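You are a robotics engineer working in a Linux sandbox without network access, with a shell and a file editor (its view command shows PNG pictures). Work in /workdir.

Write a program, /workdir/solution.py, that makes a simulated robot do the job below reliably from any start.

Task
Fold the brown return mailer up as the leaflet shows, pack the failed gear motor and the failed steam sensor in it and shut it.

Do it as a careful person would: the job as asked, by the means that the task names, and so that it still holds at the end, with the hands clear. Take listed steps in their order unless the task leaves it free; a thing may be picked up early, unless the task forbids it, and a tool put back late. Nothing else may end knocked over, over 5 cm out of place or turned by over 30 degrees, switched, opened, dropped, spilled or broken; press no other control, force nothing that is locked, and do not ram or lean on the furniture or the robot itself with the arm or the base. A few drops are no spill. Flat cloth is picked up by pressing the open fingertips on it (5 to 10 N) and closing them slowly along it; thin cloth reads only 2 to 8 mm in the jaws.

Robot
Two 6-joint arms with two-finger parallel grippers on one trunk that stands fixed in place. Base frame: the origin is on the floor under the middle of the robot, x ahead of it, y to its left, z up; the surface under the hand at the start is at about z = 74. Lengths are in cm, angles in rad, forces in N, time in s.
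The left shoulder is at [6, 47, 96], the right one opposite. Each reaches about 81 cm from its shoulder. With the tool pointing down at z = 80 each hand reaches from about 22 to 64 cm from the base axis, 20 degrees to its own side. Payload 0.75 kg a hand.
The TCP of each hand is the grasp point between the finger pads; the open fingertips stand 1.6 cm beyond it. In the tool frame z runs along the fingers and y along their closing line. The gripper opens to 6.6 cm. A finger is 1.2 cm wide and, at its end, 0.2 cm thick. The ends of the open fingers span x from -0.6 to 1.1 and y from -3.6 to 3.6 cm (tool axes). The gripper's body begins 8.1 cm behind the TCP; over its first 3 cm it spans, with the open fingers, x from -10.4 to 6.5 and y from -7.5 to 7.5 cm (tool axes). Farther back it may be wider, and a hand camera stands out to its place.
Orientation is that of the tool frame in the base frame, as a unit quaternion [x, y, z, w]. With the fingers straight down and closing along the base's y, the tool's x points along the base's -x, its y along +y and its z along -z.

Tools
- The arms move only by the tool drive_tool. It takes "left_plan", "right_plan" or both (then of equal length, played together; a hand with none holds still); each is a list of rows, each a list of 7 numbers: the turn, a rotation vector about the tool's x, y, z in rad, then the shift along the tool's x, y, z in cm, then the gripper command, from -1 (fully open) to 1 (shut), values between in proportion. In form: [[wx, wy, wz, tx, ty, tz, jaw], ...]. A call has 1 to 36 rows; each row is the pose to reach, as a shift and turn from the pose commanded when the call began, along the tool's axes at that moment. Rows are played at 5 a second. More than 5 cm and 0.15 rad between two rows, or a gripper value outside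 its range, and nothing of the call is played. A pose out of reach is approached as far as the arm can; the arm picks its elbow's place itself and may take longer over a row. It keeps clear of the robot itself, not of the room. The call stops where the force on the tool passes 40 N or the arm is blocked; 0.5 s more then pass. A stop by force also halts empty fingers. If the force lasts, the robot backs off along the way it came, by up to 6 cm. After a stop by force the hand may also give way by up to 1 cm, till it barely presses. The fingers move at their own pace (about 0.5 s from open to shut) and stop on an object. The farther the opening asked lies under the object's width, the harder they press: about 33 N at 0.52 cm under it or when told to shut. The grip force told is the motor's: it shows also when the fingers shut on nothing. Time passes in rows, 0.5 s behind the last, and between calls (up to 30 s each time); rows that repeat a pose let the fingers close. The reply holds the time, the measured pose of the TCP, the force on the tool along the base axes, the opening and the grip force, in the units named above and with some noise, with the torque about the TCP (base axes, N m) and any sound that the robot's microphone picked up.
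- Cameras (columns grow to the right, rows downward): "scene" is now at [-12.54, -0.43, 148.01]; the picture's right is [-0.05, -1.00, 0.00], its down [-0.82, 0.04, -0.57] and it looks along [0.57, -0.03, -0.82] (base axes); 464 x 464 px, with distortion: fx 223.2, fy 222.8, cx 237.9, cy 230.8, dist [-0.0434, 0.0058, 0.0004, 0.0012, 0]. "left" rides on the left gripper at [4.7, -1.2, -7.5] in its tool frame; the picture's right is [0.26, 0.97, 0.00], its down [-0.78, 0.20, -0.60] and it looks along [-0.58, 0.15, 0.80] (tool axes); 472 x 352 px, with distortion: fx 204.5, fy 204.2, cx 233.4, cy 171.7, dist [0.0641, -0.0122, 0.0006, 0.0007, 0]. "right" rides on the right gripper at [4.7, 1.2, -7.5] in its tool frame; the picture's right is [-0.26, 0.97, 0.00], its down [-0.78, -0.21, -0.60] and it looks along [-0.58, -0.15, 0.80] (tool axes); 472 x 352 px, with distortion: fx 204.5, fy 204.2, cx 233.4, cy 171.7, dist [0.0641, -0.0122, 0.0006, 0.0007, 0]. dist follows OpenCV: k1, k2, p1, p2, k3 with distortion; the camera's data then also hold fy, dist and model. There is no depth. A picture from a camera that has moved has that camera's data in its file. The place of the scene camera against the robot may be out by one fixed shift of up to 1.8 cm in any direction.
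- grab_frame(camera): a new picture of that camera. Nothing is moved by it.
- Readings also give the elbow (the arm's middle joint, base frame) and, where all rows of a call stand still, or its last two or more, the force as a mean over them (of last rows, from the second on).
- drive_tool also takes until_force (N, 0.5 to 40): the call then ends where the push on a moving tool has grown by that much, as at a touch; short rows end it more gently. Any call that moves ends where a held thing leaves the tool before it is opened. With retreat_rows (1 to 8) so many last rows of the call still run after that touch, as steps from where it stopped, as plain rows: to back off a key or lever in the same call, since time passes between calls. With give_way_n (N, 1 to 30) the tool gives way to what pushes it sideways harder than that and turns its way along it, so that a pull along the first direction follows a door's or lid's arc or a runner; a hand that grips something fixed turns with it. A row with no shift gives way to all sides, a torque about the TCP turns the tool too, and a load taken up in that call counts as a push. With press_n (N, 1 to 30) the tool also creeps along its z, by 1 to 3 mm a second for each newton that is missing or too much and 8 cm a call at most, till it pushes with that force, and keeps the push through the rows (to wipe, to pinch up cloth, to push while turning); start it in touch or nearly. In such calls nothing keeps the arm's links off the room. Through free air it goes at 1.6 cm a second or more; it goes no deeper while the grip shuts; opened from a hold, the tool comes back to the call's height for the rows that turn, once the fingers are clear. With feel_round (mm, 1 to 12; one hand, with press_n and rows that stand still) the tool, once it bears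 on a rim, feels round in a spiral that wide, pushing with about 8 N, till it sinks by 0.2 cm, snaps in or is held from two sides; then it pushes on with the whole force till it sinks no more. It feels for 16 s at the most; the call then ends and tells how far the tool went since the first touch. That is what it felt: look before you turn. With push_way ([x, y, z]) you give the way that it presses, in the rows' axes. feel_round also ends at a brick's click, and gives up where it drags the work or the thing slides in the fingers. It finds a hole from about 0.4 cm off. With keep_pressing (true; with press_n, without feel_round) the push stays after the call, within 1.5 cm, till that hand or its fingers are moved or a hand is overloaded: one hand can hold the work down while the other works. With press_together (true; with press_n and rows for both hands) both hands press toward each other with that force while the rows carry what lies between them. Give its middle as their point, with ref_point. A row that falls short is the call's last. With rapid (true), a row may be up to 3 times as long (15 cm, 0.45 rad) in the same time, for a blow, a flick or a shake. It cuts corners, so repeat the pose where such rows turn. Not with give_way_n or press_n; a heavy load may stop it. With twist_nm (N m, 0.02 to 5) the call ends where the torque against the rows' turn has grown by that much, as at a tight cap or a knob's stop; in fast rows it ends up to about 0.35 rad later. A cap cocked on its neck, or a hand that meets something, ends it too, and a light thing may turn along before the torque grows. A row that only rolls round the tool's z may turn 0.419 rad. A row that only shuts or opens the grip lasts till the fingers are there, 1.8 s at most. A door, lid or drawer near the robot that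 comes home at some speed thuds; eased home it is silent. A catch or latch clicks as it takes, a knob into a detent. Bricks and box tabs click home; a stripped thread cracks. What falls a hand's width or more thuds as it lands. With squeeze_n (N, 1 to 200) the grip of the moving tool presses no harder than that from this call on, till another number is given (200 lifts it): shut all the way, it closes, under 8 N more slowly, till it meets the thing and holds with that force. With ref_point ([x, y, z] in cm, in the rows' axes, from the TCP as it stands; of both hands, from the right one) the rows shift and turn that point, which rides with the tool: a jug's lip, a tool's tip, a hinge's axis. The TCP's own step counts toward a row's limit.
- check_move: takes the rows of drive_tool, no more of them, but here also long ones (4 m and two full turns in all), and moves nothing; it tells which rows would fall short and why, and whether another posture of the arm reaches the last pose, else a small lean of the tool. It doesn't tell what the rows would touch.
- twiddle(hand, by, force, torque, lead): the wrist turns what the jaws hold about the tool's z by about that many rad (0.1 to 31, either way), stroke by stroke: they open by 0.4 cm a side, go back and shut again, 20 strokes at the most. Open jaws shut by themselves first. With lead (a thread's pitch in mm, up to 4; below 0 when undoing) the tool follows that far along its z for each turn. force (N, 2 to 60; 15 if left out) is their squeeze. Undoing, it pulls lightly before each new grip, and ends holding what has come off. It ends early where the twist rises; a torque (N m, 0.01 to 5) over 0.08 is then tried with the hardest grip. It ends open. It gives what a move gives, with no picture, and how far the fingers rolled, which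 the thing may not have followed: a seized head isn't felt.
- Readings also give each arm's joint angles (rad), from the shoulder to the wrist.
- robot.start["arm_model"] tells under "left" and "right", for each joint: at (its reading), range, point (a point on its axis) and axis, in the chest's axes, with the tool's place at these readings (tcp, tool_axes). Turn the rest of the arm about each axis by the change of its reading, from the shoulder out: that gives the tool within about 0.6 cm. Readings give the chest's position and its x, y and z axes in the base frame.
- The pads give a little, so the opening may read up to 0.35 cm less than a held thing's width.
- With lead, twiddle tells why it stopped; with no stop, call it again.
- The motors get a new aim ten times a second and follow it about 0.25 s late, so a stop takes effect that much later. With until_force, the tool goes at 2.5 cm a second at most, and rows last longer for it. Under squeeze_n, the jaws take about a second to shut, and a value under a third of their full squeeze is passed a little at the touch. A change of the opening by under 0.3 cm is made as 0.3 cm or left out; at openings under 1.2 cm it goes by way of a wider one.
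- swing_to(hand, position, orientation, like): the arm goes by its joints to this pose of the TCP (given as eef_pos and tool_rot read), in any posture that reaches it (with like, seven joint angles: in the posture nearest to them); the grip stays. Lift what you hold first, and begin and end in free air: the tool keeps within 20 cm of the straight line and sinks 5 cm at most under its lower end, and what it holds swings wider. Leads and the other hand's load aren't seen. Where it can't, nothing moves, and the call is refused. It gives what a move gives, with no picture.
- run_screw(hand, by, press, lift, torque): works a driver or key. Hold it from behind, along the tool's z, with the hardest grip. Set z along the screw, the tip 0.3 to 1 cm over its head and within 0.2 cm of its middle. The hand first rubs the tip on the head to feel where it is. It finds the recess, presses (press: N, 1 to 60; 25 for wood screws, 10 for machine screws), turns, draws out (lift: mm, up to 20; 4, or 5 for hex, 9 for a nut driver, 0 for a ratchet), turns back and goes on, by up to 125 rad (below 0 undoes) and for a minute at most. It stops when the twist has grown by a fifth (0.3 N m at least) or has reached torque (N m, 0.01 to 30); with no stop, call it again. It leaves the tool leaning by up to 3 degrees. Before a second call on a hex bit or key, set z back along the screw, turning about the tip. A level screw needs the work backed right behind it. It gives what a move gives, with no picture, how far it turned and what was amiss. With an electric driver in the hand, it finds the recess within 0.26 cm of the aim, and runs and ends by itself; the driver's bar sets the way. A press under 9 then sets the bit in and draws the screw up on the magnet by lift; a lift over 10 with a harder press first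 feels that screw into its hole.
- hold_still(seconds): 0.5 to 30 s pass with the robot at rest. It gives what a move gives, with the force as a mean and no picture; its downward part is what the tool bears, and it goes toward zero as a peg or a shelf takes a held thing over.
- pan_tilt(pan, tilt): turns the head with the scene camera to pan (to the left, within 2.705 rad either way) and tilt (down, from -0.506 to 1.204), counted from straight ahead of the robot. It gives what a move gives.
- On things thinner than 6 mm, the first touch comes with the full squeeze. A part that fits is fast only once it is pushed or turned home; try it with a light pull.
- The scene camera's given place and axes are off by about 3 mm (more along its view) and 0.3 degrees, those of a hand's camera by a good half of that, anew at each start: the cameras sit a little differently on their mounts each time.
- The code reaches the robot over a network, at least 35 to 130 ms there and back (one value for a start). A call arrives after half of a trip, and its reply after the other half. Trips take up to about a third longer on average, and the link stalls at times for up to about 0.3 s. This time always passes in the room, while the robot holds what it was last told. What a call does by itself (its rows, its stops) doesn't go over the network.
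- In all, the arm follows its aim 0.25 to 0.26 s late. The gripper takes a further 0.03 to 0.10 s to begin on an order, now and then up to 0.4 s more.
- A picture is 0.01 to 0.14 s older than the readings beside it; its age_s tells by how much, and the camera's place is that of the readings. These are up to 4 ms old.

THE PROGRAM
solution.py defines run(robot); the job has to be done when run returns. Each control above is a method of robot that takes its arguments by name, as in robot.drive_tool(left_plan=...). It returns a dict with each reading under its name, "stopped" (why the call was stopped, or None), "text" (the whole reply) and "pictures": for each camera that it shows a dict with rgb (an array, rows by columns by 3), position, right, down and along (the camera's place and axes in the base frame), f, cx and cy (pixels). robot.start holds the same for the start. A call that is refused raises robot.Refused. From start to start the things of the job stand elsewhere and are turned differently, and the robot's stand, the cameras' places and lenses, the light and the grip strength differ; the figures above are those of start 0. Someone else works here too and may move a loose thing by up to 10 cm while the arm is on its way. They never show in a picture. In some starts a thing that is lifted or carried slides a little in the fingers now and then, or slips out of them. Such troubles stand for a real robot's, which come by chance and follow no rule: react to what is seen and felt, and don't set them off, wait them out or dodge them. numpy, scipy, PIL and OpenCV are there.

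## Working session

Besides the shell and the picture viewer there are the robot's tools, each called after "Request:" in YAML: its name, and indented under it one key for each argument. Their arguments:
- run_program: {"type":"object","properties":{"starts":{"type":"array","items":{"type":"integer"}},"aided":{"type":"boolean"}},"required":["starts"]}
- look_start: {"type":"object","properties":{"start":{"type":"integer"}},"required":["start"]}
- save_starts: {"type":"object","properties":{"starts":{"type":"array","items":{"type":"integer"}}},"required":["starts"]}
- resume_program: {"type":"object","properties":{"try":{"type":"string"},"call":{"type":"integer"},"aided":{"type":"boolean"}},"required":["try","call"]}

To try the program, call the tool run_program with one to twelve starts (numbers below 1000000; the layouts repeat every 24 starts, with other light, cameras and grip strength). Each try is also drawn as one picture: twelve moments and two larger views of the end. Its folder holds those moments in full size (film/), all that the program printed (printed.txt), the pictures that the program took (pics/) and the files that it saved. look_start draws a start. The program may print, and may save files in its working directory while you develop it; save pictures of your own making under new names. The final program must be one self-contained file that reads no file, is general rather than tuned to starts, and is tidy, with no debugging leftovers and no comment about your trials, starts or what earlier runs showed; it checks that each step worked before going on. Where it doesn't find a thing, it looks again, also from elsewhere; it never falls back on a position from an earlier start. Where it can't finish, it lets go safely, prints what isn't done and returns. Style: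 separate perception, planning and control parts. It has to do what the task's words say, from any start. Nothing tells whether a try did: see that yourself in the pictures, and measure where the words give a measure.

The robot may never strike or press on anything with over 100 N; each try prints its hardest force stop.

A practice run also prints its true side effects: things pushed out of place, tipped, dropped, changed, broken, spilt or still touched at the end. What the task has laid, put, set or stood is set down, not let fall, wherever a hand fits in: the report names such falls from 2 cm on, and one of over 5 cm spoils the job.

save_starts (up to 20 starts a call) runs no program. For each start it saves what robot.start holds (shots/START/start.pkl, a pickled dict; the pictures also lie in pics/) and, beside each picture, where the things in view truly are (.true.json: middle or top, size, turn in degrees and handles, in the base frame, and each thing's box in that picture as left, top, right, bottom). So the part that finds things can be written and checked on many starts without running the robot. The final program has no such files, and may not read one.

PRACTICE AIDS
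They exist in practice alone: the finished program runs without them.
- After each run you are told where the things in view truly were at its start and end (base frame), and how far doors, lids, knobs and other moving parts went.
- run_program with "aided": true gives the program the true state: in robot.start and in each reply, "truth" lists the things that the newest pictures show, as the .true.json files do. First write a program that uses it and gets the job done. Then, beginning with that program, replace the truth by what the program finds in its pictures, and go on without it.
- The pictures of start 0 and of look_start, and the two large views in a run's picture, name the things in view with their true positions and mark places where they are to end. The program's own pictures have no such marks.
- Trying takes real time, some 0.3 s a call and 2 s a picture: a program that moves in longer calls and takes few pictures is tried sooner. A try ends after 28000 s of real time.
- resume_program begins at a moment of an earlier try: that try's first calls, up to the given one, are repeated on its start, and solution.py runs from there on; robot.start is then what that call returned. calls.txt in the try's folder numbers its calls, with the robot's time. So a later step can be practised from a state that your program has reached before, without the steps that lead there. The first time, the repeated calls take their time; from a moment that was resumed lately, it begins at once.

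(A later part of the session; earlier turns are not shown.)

```bash
cd /workdir && W=200 dev/lg 087_start46 | awk '/=== 15/{p=1} p' | sed 's/<shut_lid:[0-9]*//; s/ move//; s/ motor.*//' | cut -c1-190; W=190 M=1 dev/tr 087_start47 5; W=190 M=1 dev/tr 087_start43 9
```

```text
=== 15 shut the lid (resume call 370) t=488
[372] LOOK fold_flap:445 l 0.1s ag[0.98] d[-0.05 -0.04  0.01] -0.4 rbe=82/89 
[374] 492s reach fold_flap:451 | l [-0. 10.1 18.5] e[0.1 -0.1 -0.6] F[-6 10 1] w6.37 |
[375] 496s fold_flap:458 | l [0.5 4.1 12.7] e[0.6 0.4 -1.1] F[-3 1 5] w4.45 | r [5.1 4.4 10.9] e[0.1 0.3 -0.3] F[0 1 13] w0.49 | box[35.6, 1.3, 74.1] -1 t0 B=91 L=3 T=140
[376] 498s fold_flap:459 | l [0.2 3.3 12.7] e[0.5 0.2 -0.7] F[6 -7 2] w3.09 | r [5.2 4.5 10.9] e[-0. 0.3 -0.4] F[-1 2 6] w0.48 | box[35.4, 1.4, 74.1] 0 t0 L=1 T=136
[377] 499s release:79<fold_flap:460 | r [5.2 4.5 10.9] e[-0. 0.3 -0.4] F[-1 4 0] w0.48 |
[378] 501s release:82<fold_flap:460 | r [11.9 2. 12.9] e[0.2 0.1 -0.5] F[-4 5 -5] w5.92 | T=134 rw=154
[379] 503s reach park:35<release:83 | r [18. -0.9 18.1] e[-0.1 -0.1 0.1] F[-1 2 -6] w6.52 |
[381] LOOK fold_flap:461 r 0.1s ag[0.94, 0.98] d[-0.03  0.2   0.1 ] 0.2 rw=103/154 
[382] 505s lower_lid:470 | l [0.2 1.4 12.1] e[0.3 0. -0.7] F[-9 8 2] w3.23 | box[35.4, 1.7, 74.1] 0 t0 L=16 T=131 rw=151
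[383] 506s lower_lid:470 | l [0.2 -0.2 10.9] e[0.4 0. -0.8] F[-10 7 1] w3.25 | box[35.4, 1.8, 74.1] 0 t0 L=32
[384] 508s lower_lid:470 | l [0.1 -1.3 9.4] e[0.5 0.2 -0.7] F[0 1 5] w3.23 | box[35.3, 2.0, 74.1] 1 t0 L=47
[385] 509s lower_lid:470 | l [0.1 -2.2 7.8] e[0.5 -0.2 -0.8] F[1 0 7] w3.22 | L=64 T=126 rw=143
[386] 510s lower_lid:470 | l [0.1 -2.7 6.7] e[0.5 -0.4 -0.8] F[0 -2 7] w3.63 | L=75 T=115 rw=104 sensor[35.4, -1.2, 75.2] -179 t0
[387] 511s lower_lid:470 | l [-0. -2.3 6.8] e[0.4 0.1 0.2] F[9 -6 21] w4.12 | F=91
[388] 513s lower_lid:474 | l [-0.1 -1.6 6.9] e[-0.1 0.4 0.1] F[6 0 1] w6.57 | box[33.7, 1.8, 74.2] 5 t1 F=88 L=61 T=109
[389] 514s lower_lid:474 | l [-0.3 -1.6 6. ] e[-0.3 0.7 0.3] F[10 -2 12] w6.48 | box[33.7, 1.8, 74.1] 5 t0 B=89 L=91 T=88
[390] 516s lower_lid:474 | l [0.2 -2. 8.7] e[0.2 0. -1. ] F[0 0 -4] w6.59 | box[33.5, 1.8, 74.1] 5 t0 L=80 T=97
[391] 518s reach park:35<lower_lid:476 | l [17.6 3.5 18. ] e[-0. 0.1 -0. ] F[-4 7 -2] w6.59 | r [18.4 0.2 17.7] e[0.1 -0.1 -0.3] F[1 -5 1] w6.52 |
[394] LOOK lid_angle:492 lr 0.2s ag[1.0, 1.0] d[-0.07  0.19  0.09] -0.2 T=92/97 lfe=85/89 lbe=83/89 lw=91/96 rw=99/103 
[396] 522s reach press_lid:481 | l [0.3 -3.3 8.3] e[0.1 -0. -0.2] F[1 0 3] w0.0 |
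[397] 524s press_lid:483 | l [0.3 -3.3 6. ] e[0.1 -0.1 -0.2] F[-2 0 6] w0.0 | L=92 T=88
[398] 525s press_lid:487 | l [0.3 -3.2 9.6] e[0.1 0. -0.4] F[0 0 -5] w0.0 | B=91 L=81 T=97
[399] 527s reach park:35<press_lid:488 | l [18. 0.3 18.7] e[-0.2 0.3 0.7] F[-5 5 0] w6.59 | r [17.9 0. 18. ] e[0. 0.2 0. ] F[2 -6 -1] w6.52 |
[402] LOOK lid_angle:492 lr 0.2s ag[1.0, 1.0] d[-0.11  0.08  0.14] -0.2 T=87/97 lbe=82/89 lw=91/96 rw=99/103 
## ALL DONE (resume call 402) t=527
END box[33.5, 1.8, 74.1] 5 t0 F=89 B=91 L=81 T=97 lfe=89 lbe=89 lw=96 lo=90 lt=82 li=97 rfe=89 rbe=89 rw=103 ro=90 rt=80 ri=99
--- /workdir/runs/087_start47
[82] SIGHT scoop_front_wall:157 r ag[0.97] d[-0.03  0.08 -0.13] 0.3  tilt[0.1 0.1] 
[83] 94s reach scoop_front_wall:159 | l [3.1 2.3 1.6] e[0.1 -0.1 -0. ] F[5 -3 3] w0.0 |
[84] 95s move scoop_front_wall:160 | l [2.8 2.4 0.9] e[-0.2 0. 0. ] F[5 -2 3] w0.0 |
  !! 85 scoop_front_wall:161 ['stopped in row 6 (left hand): the force on the tool passed its limit at 40 N (the readings are from after the stop); the commanded pose is now the measured one
[85] 97s keep_pressing scoop_front_wall:161 | l [2.7 2.3 0.7] e[-0. 0. 0.] F[0 -1 2] w0.07 | box[35.5, -2.3, 74.1] 8 t0
## Could not fold the front wall up: stopped in row 6 (left hand): the force on the tool passed its limit at 40 N (the readings are from after the stop); the commanded pose is now the measur
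--- /workdir/runs/087_start43
[72] 83s move lift_front_edge:142 | l [5.5 -7.5 0.2] e[-0.1 0.1 0.1] F[3 0 27] w6.31 |
[73] 86s move lift_front_edge:143 | l [5.5 -6.9 2.1] e[-0.1 0. 0.1] F[-6 -3 25] w6.1 | F=37
[74] 87s move lift_front_edge:145 | l [5.7 -6.8 2.2] e[0.1 0.1 -0. ] F[0 0 -2] w5.83 | box[36.6, -2.9, 74.2] 36 t0 F=14
[75] 89s move lift_front_edge:147 | l [5.9 -6.5 5.7] e[0.3 -0.1 -0.4] F[-8 0 -4] w6.6 |
[76] 91s reach park:35 | l [17.9 0.2 18.2] e[-0. 0.1 0.2] F[-6 0 0] w6.6 |
[79] LOOK fold_front_wall:194 lr 0.2s ag[0.82, 0.83] d[-0.01  0.04 -0.05] -0.4  
PLAN plan_scoop 0.2s ['right', -40]
[80] 94s move scoop_front_wall:156 | r [2.9 -8.1 3.4] e[0.1 0.1 -0.3] F[-1 3 3] w6.58 | l [7.8 2.5 9.5] e[-0.2 0.1 0.5] F[5 0 2] w0.0 |
[81] SIGHT scoop_front_wall:157 r ag[0.43] FAILED 
## Could not fold the front wall up: the mailer is no longer where it was.
```

```bash
cd /workdir; wc -l src/*; cat src/a_base.py src/b_model.py
```

```text
      0 src/__pycache__
    107 src/a_base.py
    167 src/b_model.py
    380 src/c_see.py
    346 src/d_plan.py
    193 src/e_ctl.py
    547 src/f_job.py
   1740 total
"""Folds the return mailer up, packs the failed gear motor and steam sensor in it, and shuts it.

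The parts of this file: geometry, models of the mailer and the robot, perception, planning, control, and the job.
Lengths are in cm and forces in N; angles are in degrees unless they are joint angles or rotation vectors.
"""
from dataclasses import dataclass, field, replace
from functools import partial

import cv2
import numpy as np
from scipy.spatial.transform import Rotation

LEFT, RIGHT = "left", "right"
SIDE = {LEFT: -1, RIGHT: 1}
OTHER = {LEFT: RIGHT, RIGHT: LEFT}
FULL_OPENING = 6.6
TIP_AHEAD = 1.6
TABLE = 74.0
UP = np.array([0.0, 0.0, 1.0])
DOWN = -UP


class Trouble(Exception):
    """An attempt at a step has failed."""


def require(condition, trouble):
    if not condition:
        raise Trouble(trouble)


# ---------------------------------------------------------------------------------------------------------------------
# Geometry
# ---------------------------------------------------------------------------------------------------------------------

def vec(*values):
    return np.array(values, float)


def unit(v):
    return np.asarray(v, float) / np.linalg.norm(v, axis=-1, keepdims=True)


def sind(degrees):
    return np.sin(np.radians(degrees))


def cosd(degrees):
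    return np.cos(np.radians(degrees))


def wrapped(degrees, period=360):
    return (degrees + period / 2) % period - period / 2


def cross_matrix(v):
    return np.array([[0, -v[2], v[1]], [v[2], 0, -v[0]], [-v[1], v[0], 0]])


def from_rotvec(v):
    angle = np.linalg.norm(v)
    if angle < 1e-12:
        return np.eye(3)
    k = cross_matrix(v / angle)
    return np.eye(3) + np.sin(angle) * k + (1 - np.cos(angle)) * k @ k


def rotvec(matrix):
    return Rotation.from_matrix(matrix).as_rotvec()


def turn(axis, degrees):
    return from_rotvec(unit(axis) * np.radians(degrees))


def corners(*spans):
    return np.array([(x, y, z) for x in spans[0] for y in spans[1] for z in spans[2]], float)


@dataclass
class Goal:
    """A pose of the TCP in the base frame, the opening of the jaws, and the force that the tool exerts there."""
    p: np.ndarray
    R: np.ndarray
    opening: float
    force: np.ndarray = field(default_factory=lambda: np.zeros(3))

    def shifted(self, by):
        return replace(self, p=self.p + by)

    def backed(self, by):
        return self.shifted(-by * self.R[:, 2])

    def opened(self, opening):
        return replace(self, opening=opening)

    def pushing(self, force):
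        return replace(self, force=force)

    @property
    def tip(self):
        return self.p + TIP_AHEAD * self.R[:, 2]


def between(a, b, share):
    return Goal(a.p + (b.p - a.p) * share, a.R @ from_rotvec(rotvec(a.R.T @ b.R) * share),
                a.opening + (b.opening - a.opening) * share, a.force + (b.force - a.force) * share)
from a_base import *  #dev


# ---------------------------------------------------------------------------------------------------------------------
# Models. The mailer's frame has its origin under the middle of the floor panel, X to the right and Y towards the lid.
# ---------------------------------------------------------------------------------------------------------------------

CARD = 0.3
MID = CARD / 2


def both_sides(half):
    return [(-x, y) for x, y in half[::-1]] + half


def build_panels():
    """Each panel of the flat blank: its parent, a point on its crease, the crease's direction, its outline."""
    panels = {
        "floor": (None, None, None, both_sides([(8.33, -4.9), (8.33, 4.9)])),
        "front": ("floor", (0, -4.9), (-1, 0), both_sides([(8, -4.9), (8, -10.7)])),
        "back": ("floor", (0, 4.9), (1, 0), both_sides([(8, 4.9), (8, 10.68)])),
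        "lid": ("back", (0, 10.68), (1, 0), both_sides([(7.2, 10.68), (7.2, 20.18)])),
        "flap": ("lid", (0, 20.18), (1, 0), both_sides([(6.7, 20.18), (6.65, 23.4), (6.2, 24.5), (5, 25.3)])),
    }
    ear = [(8, 5.4), (12.4, 5.4), (12.4, 8.9), (10, 10.3), (8, 10.5)]
    wing = [(7.2, 11), (8.3, 11.25), (9.2, 11.75), (10.1, 12.5), (11.1, 13.65), (12, 15), (12, 17.8), (7.2, 19.5)]
    for hand, side in SIDE.items():
        for name, parent, outline in [
                ("front ear", "front", [(x, -y) for x, y in ear]),
                ("back ear", "back", ear),
                ("wing", "lid", wing),
                ("outer", "floor", [(8.33, -5), (14.14, -5), (14.14, 5), (8.33, 5)]),
                ("top", hand + " outer", [(14.14, -4.65), (14.81, -4.65), (14.81, 4.65), (14.14, 4.65)]),
                ("inner", hand + " top", [(14.81, -4.6), (20.35, -4.35), (20.35, 4.35), (14.81, 4.6)])]:
            outline = [(side * x, y) for x, y in outline]
            panels[f"{hand} {name}"] = (parent, (outline[0][0], 0), (0, -side), outline)
    return panels


PANELS = build_panels()
CREASES = list(PANELS)[1:]


@dataclass
class Mailer:
    """The pose of the floor panel, and how far each crease is folded."""
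    origin: np.ndarray
    axes: np.ndarray
    angles: dict = field(default_factory=lambda: dict.fromkeys(CREASES, 0.0))

    @property
    def heading(self):
        """By how much the lid's direction is turned to the left from straight ahead."""
        return wrapped(np.degrees(np.arctan2(self.axes[1, 0], self.axes[0, 0])) + 90)

    def placed(self, x, y, heading):
        return replace(self, origin=vec(x, y, TABLE), axes=turn(UP, heading - 90))

    def moved(self, shift, degrees=0.0):
        return replace(self, origin=self.origin + shift, axes=turn(UP, degrees) @ self.axes)

    def levelled(self):
        return self.placed(*self.origin[:2], self.heading)

    def folded(self, changes):
        return replace(self, angles={**self.angles, **changes})

    def frames(self):
        """The motion (turn, shift) that takes each panel from the flat blank to its place in the base frame."""
        frames = {"floor": (self.axes, self.origin)}
        for name in CREASES:
            parent, point, direction, _ = PANELS[name]
            R0, t0 = frames[parent]
            R = R0 @ from_rotvec(vec(*direction, 0) * np.radians(self.angles[name]))
            frames[name] = (R, t0 + (R0 - R) @ vec(*point, MID))
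        return frames


@dataclass(frozen=True)
class Part:
    """A thing to pack, and the X of its place in the box."""
    name: str
    length: float
    width: float
    height: float
    blue: bool
    place: float

    @property
    def oblong(self):
        return self.length > self.width


PARTS = [Part("gear motor", 4.9, 4.9, 1.9, False, -2.0), Part("steam sensor", 5.4, 2.8, 1.8, True, 3.1)]

FINGER = np.vstack([corners((-0.6, 1.1), (0, 0.25), [1.6]), corners((-2.7, 3.2), (0, 2.8), (-4.7, -7.5))])
HAND_BODY = [corners((-2.3, 2.5), (-7.7, 7.7), (-10.2, -7.5)), corners((4, 6.5), (-2, 2), (-9.3, -7)),
             corners((-10.8, 2), (-2.2, 2.2), (-14, -9.8)), corners((-2.8, 2.8), (-2.8, 2.8), (-23, -10))]


def finger_hulls(pose):
    return [pose.p + ((FINGER + (0, pose.opening / 2, 0)) * (1, side, 1)) @ pose.R.T for side in (-1, 1)]


def body_hulls(pose):
    return [pose.p + block @ pose.R.T for block in HAND_BODY]


class Kinematics:
    """The six moving joints of one arm."""
    JOINTS = [0, 1, 3, 4, 5, 6]

    def __init__(self, model, chest):
        self.home = np.array(model["at"])[self.JOINTS]
        self.range = np.array(model["range"])[self.JOINTS]
        self.points = np.array(model["point"])[self.JOINTS] + chest
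        self.axes = np.array([unit(model["axis"][j]) for j in self.JOINTS])
        self.tcp = np.array(model["tcp"]) + chest
        self.tool = Rotation.from_matrix(np.array(model["tool_axes"]).T).as_matrix()

    def joints(self, q):
        """A point on each joint's axis, the axes, and the pose of the TCP."""
        R, t, points, axes = np.eye(3), np.zeros(3), [], []
        for point, axis, angle in zip(self.points, self.axes, q - self.home):
            points.append(R @ point + t)
            axes.append(R @ axis)
            R = R @ from_rotvec(axis * angle)
            t = points[-1] - R @ point
        return np.array(points), np.array(axes), R @ self.tcp + t, R @ self.tool

    def chain(self, q):
        """The pose of the TCP and its Jacobian."""
        points, axes, p, R = self.joints(q)
        return p, R, np.vstack([np.cross(axes, p - points).T, axes.T])

    def link_hulls(self, q):
        points, block = self.joints(q)[0], corners(*[(-4, 4)] * 3)
        return [np.vstack([points[a] + block, points[b] + block]) for a, b in ((1, 2), (2, 3), (3, 4))]

    def solve(self, p, R, q):
        """Joint angles near q for a pose, and by how much they miss it."""
        weight = vec(1, 1, 1, 20, 20, 20)
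        for _ in range(60):
            p0, R0, J = self.chain(q)
            miss = weight * np.r_[p - p0, rotvec(R @ R0.T)]
            if np.linalg.norm(miss) < 0.01:
                break
            J = weight[:, None] * J
            step = np.linalg.solve(J.T @ J + 0.5 * np.eye(6), J.T @ miss)
            q = np.clip(q + step * min(1, 0.3 / np.abs(step).max()), *self.range.T)
        return q, np.linalg.norm(miss)

    def posture(self, goal, flipped):
        """Joint angles for a pose, with the elbow up and the wrist bent the usual way or flipped."""
        heading = np.arctan2(*(goal.p - self.points[0])[1::-1]) * self.axes[0, 2]
        for twist in (0, -1.5, 1.5):
            for roll in (0, -2, 2):
                q, miss = self.solve(goal.p, goal.R, vec(heading, 0.5, 1.5, twist, -1 if flipped else 1, roll))
                if miss < 0.1 and (q[4] < 0) == flipped:
                    return q
        raise Trouble(f"no posture of the arm reaches {goal.p.round(1)}")

    def displacement(self, q, change):
        """The rigid motion (turn, shift) of the tool when the joints change."""
        (p0, R0), (p1, R1) = self.joints(q)[2:], self.joints(q + change)[2:]
        D = R1 @ R0.T
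        return D, p1 - D @ p0wc: src/__pycache__: Is a directory
```

```bash
cd /workdir; cat src/c_see.py
```

```text
from b_model import *  #dev


# ---------------------------------------------------------------------------------------------------------------------
# Perception
# ---------------------------------------------------------------------------------------------------------------------

GAMMA = 1.6
CARD_WARMTH = 0.365
CAMERA_ERRORS = {
    "scene": vec(1, 1, 1, 0.005, 0.005, 0.005),
    LEFT: vec(*[0.03] * 6, *[0.15] * 3, *[0.003] * 3),
    RIGHT: vec(*[0.03] * 6, *[0.15] * 3, *[0.003] * 3),
}


class Outline:
    """Points round every panel of the flat blank, with the edge's direction and the creases that carry each point."""

    def __init__(self):
        points, tangents, self.slices = [], [], {}
        for name, panel in PANELS.items():
            first, outline = len(points), np.c_[panel[3], np.zeros(len(panel[3]))]
            for a, b in zip(outline, np.roll(outline, -1, axis=0)):
                count = int(np.linalg.norm(b - a) / 0.5) + 1
                points += list(np.linspace(a, b, count, endpoint=False))
                tangents += [unit(b - a) * (k > 0) for k in range(count)]
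            self.slices[name] = slice(first, len(points))
        self.points, self.tangents = np.array(points), np.array(tangents)
        x, y = self.points[:, 0], self.points[:, 1]
        notch, tabs = (abs(x) < 1.3) & (y < -10.5), (abs(x) > 20) & (abs(y) < 1.2)
        self.straight = self.tangents.any(axis=1) & ~notch & ~tabs
        self.carried = np.zeros((len(points), len(CREASES)), bool)
        for name, part in self.slices.items():
            while name != "floor":
                self.carried[part, CREASES.index(name)] = True
                name = PANELS[name][0]

    def place(self, frames):
        """The points on the card's two faces, and the tangents, in the base frame."""
        faces, tangents = np.zeros((2, *self.points.shape)), np.zeros_like(self.points)
        for name, part in self.slices.items():
            R, t = frames[name]
            faces[0, part] = self.points[part] @ R.T + t
            faces[1, part] = faces[0, part] + CARD * R[:, 2]
            tangents[part] = self.tangents[part] @ R.T
        return faces, tangents


OUTLINE = Outline()


def sample(image, pixels):
    """Values of an image at a 2-D array of pixel positions; 0 outside the image."""
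    return cv2.remap(image, pixels.astype(np.float32), None, cv2.INTER_LINEAR)


def colour_cast(warmth):
    """The warmth of the grey table: the value for which most pixels show either the table or the card."""
    counts = np.convolve(np.histogram(warmth, 72, (-0.08, -0.08 + 2 * CARD_WARMTH))[0], np.ones(5), "same")
    return np.float32(-0.08 + (np.argmax(counts[:36] + counts[36:]) + 0.5) * CARD_WARMTH / 36)


class View:
    """A picture with the true pose of its camera, and which pixels show card, the background or the robot."""

    def __init__(self, camera, picture, arms, errors):
        self.camera = camera
        self.focal, self.centre = vec(picture["f"], picture["fy"]), vec(picture["cx"], picture["cy"])
        self.distortion = vec(*picture["dist"])
        self.given = (vec(*picture["position"]), np.column_stack([picture[k] for k in ("right", "down", "along")]))
        self.carrier = (arms[camera].kin, arms[camera].q) if camera in arms else None
        self.place(errors[camera])

        self.shape, hulls = picture["rgb"].shape[:2], []
        for name, arm in arms.items():
            pose = arm.pose().opened(arm.width)
            hulls += finger_hulls(pose) + ([] if name == camera else body_hulls(pose) + arm.kin.link_hulls(arm.q))
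        margin = np.ones((5, 5) if camera == "scene" else (11, 11))
        self.clear = 1 - cv2.dilate(self.fill([self.project(hull) for hull in hulls]), margin)

        rgb = cv2.GaussianBlur((np.float32(picture["rgb"]) + 2) ** GAMMA, (0, 0), 0.7)
        yellow, blue = rgb[..., :2].mean(axis=2), rgb[..., 2]
        self.light, warmth = yellow ** (1 / GAMMA), np.log(yellow / blue) / GAMMA
        cast = colour_cast(warmth[(self.clear > 0) & (self.light > 35)])
        self.warmth, self.brown = warmth - cast, yellow - np.exp(cast * GAMMA) * blue
        self.card = self.clear * np.clip((self.warmth - CARD_WARMTH / 2) / 0.08, -1, 1)

    def place(self, error, wobble=np.zeros(6)):
        """Sets the pose from the camera's fixed errors and this picture's own; notes how it depends on the first."""
        position, axes = self.given
        R, self.by_error = np.eye(3), np.eye(6)
        if self.carrier:
            kin, q = self.carrier
            D, t = kin.displacement(q, error[:6])
            position, axes = D @ position + t, D @ axes
            p, R, J = kin.chain(q + error[:6])
            J[:3] -= cross_matrix(position - p) @ J[3:]
            self.by_error = np.hstack([J, np.kron(np.eye(2), R)])
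        self.position = position + R @ error[-6:-3] + wobble[:3]
        self.axes = from_rotvec(R @ error[-3:] + wobble[3:]) @ axes

    def project(self, points):
        """Pixel positions; points behind the camera land far outside the picture."""
        local = (points - self.position) @ self.axes
        flat = local[..., :2] / np.maximum(local[..., 2:], 0.3)
        k1, k2, p1, p2, _ = self.distortion
        x, y = np.moveaxis(np.clip(flat, -1.5, 1.5), -1, 0)
        r = np.minimum(x * x + y * y, 2.5)
        skew = np.stack([2 * p1 * x * y + p2 * (r + 2 * x * x), p1 * (r + 2 * y * y) + 2 * p2 * x * y], axis=-1)
        return self.centre + self.focal * (flat * (1 + k1 * r + k2 * r * r)[..., None] + skew)

    def on_plane(self, pixels, height):
        """The points at this height that the pixels show."""
        matrix = np.array([[self.focal[0], 0, self.centre[0]], [0, self.focal[1], self.centre[1]], [0, 0, 1]])
        flat = cv2.undistortPoints(np.float64(pixels).reshape(-1, 1, 2), matrix, self.distortion).reshape(-1, 2)
        rays = np.c_[flat, np.ones(len(flat))] @ self.axes.T
        return self.position + rays * (height - self.position[2]) / rays[:, 2:]

    def fill(self, groups, zoom=1):
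        """A mask of the convex hulls of groups of pixel positions."""
        mask = np.zeros(np.multiply(self.shape, zoom), np.uint8)
        for pixels in groups:
            fixed = np.round(np.clip(pixels.reshape(-1, 2), -9000, 9000) * zoom * 16).astype(np.int32)
            cv2.fillConvexPoly(mask, cv2.convexHull(fixed), 1, shift=4)
        return mask.astype(np.float32)

    def silhouette(self, faces, zoom=1):
        pixels = self.project(faces)
        return self.fill([pixels[:, part] for part in OUTLINE.slices.values()], zoom)

    def rim(self, faces, tangents):
        """The outline points that lie in plain sight on the silhouette: their indices, places, pixels and normals."""
        pixels = self.project(faces)
        along = self.project(faces[0] + 0.05 * tangents) - pixels[0]
        normals = unit(along[:, ::-1] * (1, -1) + 1e-9)
        for part in OUTLINE.slices.values():
            outward = pixels[0, part] - pixels[0, part].mean(axis=0)
            normals[part] *= np.sign((normals[part] * outward).sum(axis=1, keepdims=True))
        outer = ((pixels * normals).sum(axis=2).argmax(axis=0), np.arange(len(normals)))
        points, pixels = faces[outer], pixels[outer]
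        probes = pixels[:, None] + normals[:, None] * vec(-2, 1.2, 2.2, 3.2)[:, None]
        covered = sample(self.silhouette(faces, zoom=2), 2 * probes) > 0.5
        good = OUTLINE.straight & covered[:, 0] & ~covered[:, 1:].any(axis=1)
        good &= (sample(self.clear, probes) > 0.99).all(axis=1) & ((points - self.position) @ self.axes[:, 2] > 4)
        good &= np.linalg.norm(along, axis=1) > 0.02
        return np.flatnonzero(good), points[good], pixels[good], normals[good]

    def edge_offsets(self, pixels, normals, radius):
        """How far out along each normal the card ends, and whether such an end was found."""
        steps = np.arange(-radius - 3, radius + 3.01, 0.5)
        probes = pixels[:, None] + normals[:, None] * steps[:, None]
        sums = np.cumsum(sample(self.card, probes), axis=1)
        contrast = (sums[:, 5:-7] - sums[:, :-12] - sums[:, 11:-1] + sums[:, 6:-6]) / 5
        best = (contrast - 0.5 * abs(steps[6:-6]) / radius).argmax(axis=1)
        rows, window = np.arange(len(best))[:, None], best[:, None] + 6 + np.arange(-4, 5)
        brown = sample(self.brown, probes)
        drop = np.maximum(brown[rows, window - 1] - brown[rows, window + 1], 1e-3) ** 3
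        return (drop * steps[window]).sum(axis=1) / drop.sum(axis=1), contrast[rows[:, 0], best] > 1.2

    def sensitivity(self, points, normals):
        """Pixels along each normal for each cm that the point moves along the base axes."""
        local = (points - self.position) @ self.axes
        across = normals * self.focal / local[:, 2:]
        return np.c_[across, -(across * local[:, :2]).sum(axis=1) / local[:, 2]] @ self.axes.T


def doubt(shift=1.0, heading=5.0, lift=0.03, tilt=0.2, creases=None):
    """Standard deviations for a fit: the floor's shift and turn, then the creases' angles."""
    angles = {**dict.fromkeys(CREASES, 1.0), **(creases or {})}
    return np.r_[shift, shift, lift, np.radians([tilt, tilt, heading, *angles.values()])]


FLAT = doubt(10, 20, 0.01, 0.01, dict.fromkeys(CREASES, 0.01))


def adjusted(mailer, change):
    angles = {name: mailer.angles[name] + np.degrees(by) for name, by in zip(CREASES, change[6:])}
    return Mailer(mailer.origin + change[:3], from_rotvec(change[3:6]) @ mailer.axes, angles)


def fit(views, expected, spread, errors, reaches=(1.5, 1.0, 0.7, 0.5, 0.4), calibrate=False):
    """Fits the mailer's silhouette to the views, searching so many cm round it in turn; to calibrate, the errors too.

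    Returns the mailer, the share of the silhouette that agrees with the pictures, and the standard deviations left.
    """
    blocks = {"mailer": spread}
    for view in views:
        blocks[view] = np.repeat((0.03, 0.0003) if view.camera == "scene" else (0.08, 0.003), 3)
    if calibrate:
        blocks.update(CAMERA_ERRORS)
    ends = np.cumsum([len(block) for block in blocks.values()])
    slots = {key: slice(end - len(block), end) for (key, block), end in zip(blocks.items(), ends)}
    stiffness, x = np.concatenate(list(blocks.values())) ** -2.0, np.zeros(ends[-1])

    for reach in reaches:
        mailer = adjusted(expected, x[slots["mailer"]])
        frames = mailer.frames()
        faces, tangents = OUTLINE.place(frames)
        hinges = np.array([frames[name][0] @ vec(*PANELS[name][2], 0) for name in CREASES])
        pivots = np.array([frames[name][0] @ vec(*PANELS[name][1], MID) + frames[name][1] for name in CREASES])
        rows, misses, noises, count = [np.zeros((0, len(x)))], [[]], [[]], 1
        for view in views:
            view.place(x[slots[view.camera]] if calibrate else errors[view.camera], x[slots[view]])
            index, points, pixels, normals = view.rim(faces, tangents)
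            if not len(index):
                continue
            g = view.sensitivity(points, normals)
            scale = np.linalg.norm(g, axis=1)
            offsets, found = view.edge_offsets(pixels, normals, int(np.clip(reach * np.median(scale), 2, 40)))
            row = np.zeros((len(index), len(x)))
            by_crease = np.cross(points, g) @ hinges.T - g @ np.cross(hinges, pivots).T
            row[:, slots["mailer"]] = np.c_[g, np.cross(points - mailer.origin, g), by_crease * OUTLINE.carried[index]]
            row[:, slots[view]] = -np.c_[g, np.cross(points - view.position, g)]
            if calibrate:
                row[:, slots[view.camera]] = row[:, slots[view]] @ view.by_error
            rows.append((row / scale[:, None])[found])
            misses.append((offsets / scale)[found])
            noises.append(np.hypot(0.25 / scale, 0.06)[found])
            count += len(index)
        J, miss, noise = np.vstack(rows), np.concatenate(misses), np.concatenate(noises)
        step = np.zeros(len(x))
        for width in vec(1, 0.7, 0.5, 0.4) * reach:
            weight = 0.2 / noise ** 2 / (1 + ((miss - J @ step) / np.hypot(width, noise)) ** 2) ** 2
            information = J.T @ (J * weight[:, None]) + np.diag(stiffness)
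            step = np.linalg.solve(information, J.T @ (weight * miss) - stiffness * x)
        x += step

    if calibrate:
        errors.update({camera: x[slots[camera]] for camera in CAMERA_ERRORS})
    agreement = np.count_nonzero(abs(miss - J @ step) < 3 * noise) / count
    left = np.sqrt(np.diag(np.linalg.inv(information)))[slots["mailer"]]
    return adjusted(expected, x[slots["mailer"]]), agreement, left


def search_place(view, mailer, reach, turns):
    """The place on the table, up to so many cm and these turns away, where the mailer best covers the card seen."""
    def best_shift(guess, radius):
        mask = view.silhouette(OUTLINE.place(guess.frames())[0])
        template = 2 * mask - cv2.dilate(mask, np.ones((7, 7)))
        x, y, w, h = cv2.boundingRect(np.uint8(template != 0))
        if min(w, h) < 10:
            return -1, guess
        area = np.pad(view.card, radius)[y:y + h + 2 * radius, x:x + w + 2 * radius]
        scores = cv2.matchTemplate(area, template[y:y + h, x:x + w], cv2.TM_CCORR) / abs(template).sum()
        _, score, _, at = cv2.minMaxLoc(scores)
        origin = view.on_plane(view.project(guess.origin) + at - radius, guess.origin[2])[0]
        return score, replace(guess, origin=origin)

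    radius = int(reach * view.focal[0] / np.linalg.norm(mailer.origin - view.position))
    rough = [best_shift(mailer.moved(0, by), radius)[1] for by in turns]
    return max((best_shift(guess, 6) for guess in rough), key=lambda found: found[0])[1]


def search_angles(views, mailer, options):
    """Of several sets of crease angles, the one with which the mailer best covers the card seen."""
    def cover(guess):
        faces = OUTLINE.place(guess.frames())[0]
        return sum((view.silhouette(faces) * view.card).sum() * ((view.position - guess.origin) ** 2).sum()
                   for view in views)

    return max((mailer.folded(angles) for angles in options), key=cover)


def find_part(view, part, near, reach):
    """The middle of a part that lies within reach of a point, and the heading of its length; None if it is not seen."""
    cell = 0.25 if view.camera == "scene" else 0.1
    steps = np.arange(-reach - 6, reach + 6, cell)
    grid = np.stack(np.meshgrid(near[0] + steps, near[1] + steps, [TABLE + part.height / 2], indexing="ij"), axis=-1)
    grid = grid[:, :, 0]
    clear, light, warmth = (sample(image, view.project(grid)) for image in (view.clear, view.light, view.warmth))
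    clear = clear > 0.99
    plain = clear & (abs(warmth) < 0.12)
    if np.count_nonzero(plain) < 100:
        return None
    pale = (light > 1.45 * np.percentile(light[plain], 40)) & (warmth < 0.12)
    blue = warmth < -0.3
    disc = cv2.getStructuringElement(cv2.MORPH_ELLIPSE, (int(0.7 / cell) | 1,) * 2)
    mask = cv2.morphologyEx(np.uint8((pale | blue) & clear), cv2.MORPH_CLOSE, disc)
    mask = cv2.morphologyEx(mask, cv2.MORPH_OPEN, disc)
    found = []
    for contour in cv2.findContours(mask, cv2.RETR_EXTERNAL, cv2.CHAIN_APPROX_NONE)[0]:
        blob = cv2.fillConvexPoly(np.zeros_like(mask), cv2.convexHull(contour), 1)
        inside = blob > 0
        points = grid[inside]
        spreads, ways = np.linalg.eigh(np.cov(points[:, :2].T))
        width, length = 3.7 * np.sqrt(spreads)
        middle = points.mean(axis=0)
        distance = np.linalg.norm(middle[:2] - near[:2])
        if (-0.7 < width - part.width < 2.0 and -0.9 < length - part.length < 2.2 and distance < reach
                and (blue[inside].mean() > 0.15) == part.blue and clear[cv2.dilate(blob, np.ones((3, 3))) > 0].all()):
            found.append((distance, middle, np.degrees(np.arctan2(ways[1, 1], ways[0, 1]))))
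    return min(found, key=lambda candidate: candidate[0])[1:] if found else None


def lies_in_box(view, mailer, part):
    """Whether something that is not card covers the part's place on the floor of the box."""
    x, y = np.meshgrid(np.linspace(-0.3, 0.3, 9) * part.width + part.place, np.linspace(-0.3, 0.3, 9) * part.length)
    pixels = view.project(mailer.origin + np.dstack([x, y, np.full_like(x, CARD + part.height)]) @ mailer.axes.T)
    card = sample(view.card, pixels)[sample(view.clear, pixels) > 0.99]
    return len(card) > 10 and np.mean(card < 0) > 0.4


class Eyes:
    """Takes pictures and keeps track of the mailer and the parts."""
    AGREEMENT = 0.6
    HEAD_POSES = [(0.3, 0.9), (-0.3, 0.9), (0.0, 1.0)]

    def __init__(self, hands):
        self.hands = hands
        self.errors = {camera: np.zeros(len(spread)) for camera, spread in CAMERA_ERRORS.items()}
        self.mailer = Mailer(vec(0, 0, 0), np.eye(3)).placed(42, 0, 0)
        self.usual = dict(self.mailer.angles)
        self.scene = None

    def view(self, camera):
        picture = self.hands.call("grab_frame", camera=camera)["pictures"][camera]
        view = View(camera, picture, self.hands.arms, self.errors)
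        if camera == "scene":
            self.scene = view
        return view

    def expect(self, angles):
        """Notes the angles at which creases are expected from now on."""
        self.usual.update(angles)
        self.mailer = self.mailer.folded(angles)

    def find_blank(self):
        """Finds the flat mailer with the head's camera; the head turns to look again where it is not seen."""
        for head in (None, *self.HEAD_POSES):
            if head:
                self.hands.call("pan_tilt", pan=head[0], tilt=head[1])
            view = self.view("scene")
            guess = search_place(view, self.mailer, 24, range(-180, 180, 6))
            blank, agreement, _ = fit([view], guess, FLAT, dict(self.errors), calibrate=True)
            if agreement > self.AGREEMENT:
                self.mailer = blank.levelled().folded(self.usual)
                return
        raise Trouble("the flat mailer is not to be seen")

    def calibrate(self, views):
        """Finds the arms' and cameras' fixed errors from many views of the flat blank."""
        errors = dict(self.errors)
        blank, agreement, _ = fit(views, self.mailer, FLAT, errors, calibrate=True,
                                  reaches=(3, 3, 2.5, 2, 1.5, 1, 0.7, 0.5, 0.4, 0.3))
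        require(agreement > self.AGREEMENT, "the views of the flat mailer do not agree")
        self.mailer, self.errors = blank.levelled().folded(self.usual), errors
        for name, arm in self.hands.arms.items():
            arm.offset = errors[name][:6]
            arm.rebase()

    def sight(self, hand):
        """The mailer as one hand's camera alone sees it: a frame in which that arm's remaining errors cancel."""
        expected = self.mailer.levelled().folded(self.usual)
        seen, agreement, _ = fit([self.view(hand)], expected, doubt(0.7, 3, 0.7, 1, self.crease_doubts()), self.errors)
        require(agreement > 0.5, "the mailer is no longer where it was")
        return seen

    def crease_doubts(self):
        return {name: 2 if angle == 0 else 5 for name, angle in self.usual.items()}

    def look(self, cameras, unknown=(), aloft=False):
        """Measures the mailer. Unknown lists sets of crease angles to try where the usual ones may not hold."""
        views = [self.view(camera) for camera in ("scene", *cameras)]
        creases = {**self.crease_doubts(), **{name: 25 for angles in unknown for name in angles}}
        spread = doubt(3, 10, *((0.8, 4) if aloft else (0.1, 1)), creases)
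        base = (self.mailer if aloft else self.mailer.levelled()).folded(self.usual)
        best = (0, None)
        for reach, turns in ((0, ()), (4, range(-12, 13, 4)), (15, range(-48, 49, 4))):
            guess = search_place(views[0], base, reach, turns) if reach else base
            if unknown:
                guess = fit(views, guess, spread, self.errors, reaches=(1.5, 1.0))[0].folded(self.usual)
                guess = search_angles(views, guess, unknown)
            mailer, agreement, _ = fit(views, guess, spread, self.errors)
            best = max(best, (agreement, mailer), key=lambda found: found[0])
            if agreement > 0.8:
                break
        require(best[0] > self.AGREEMENT, "the mailer does not look as it should")
        self.mailer = best[1]
        return self.mailer
```

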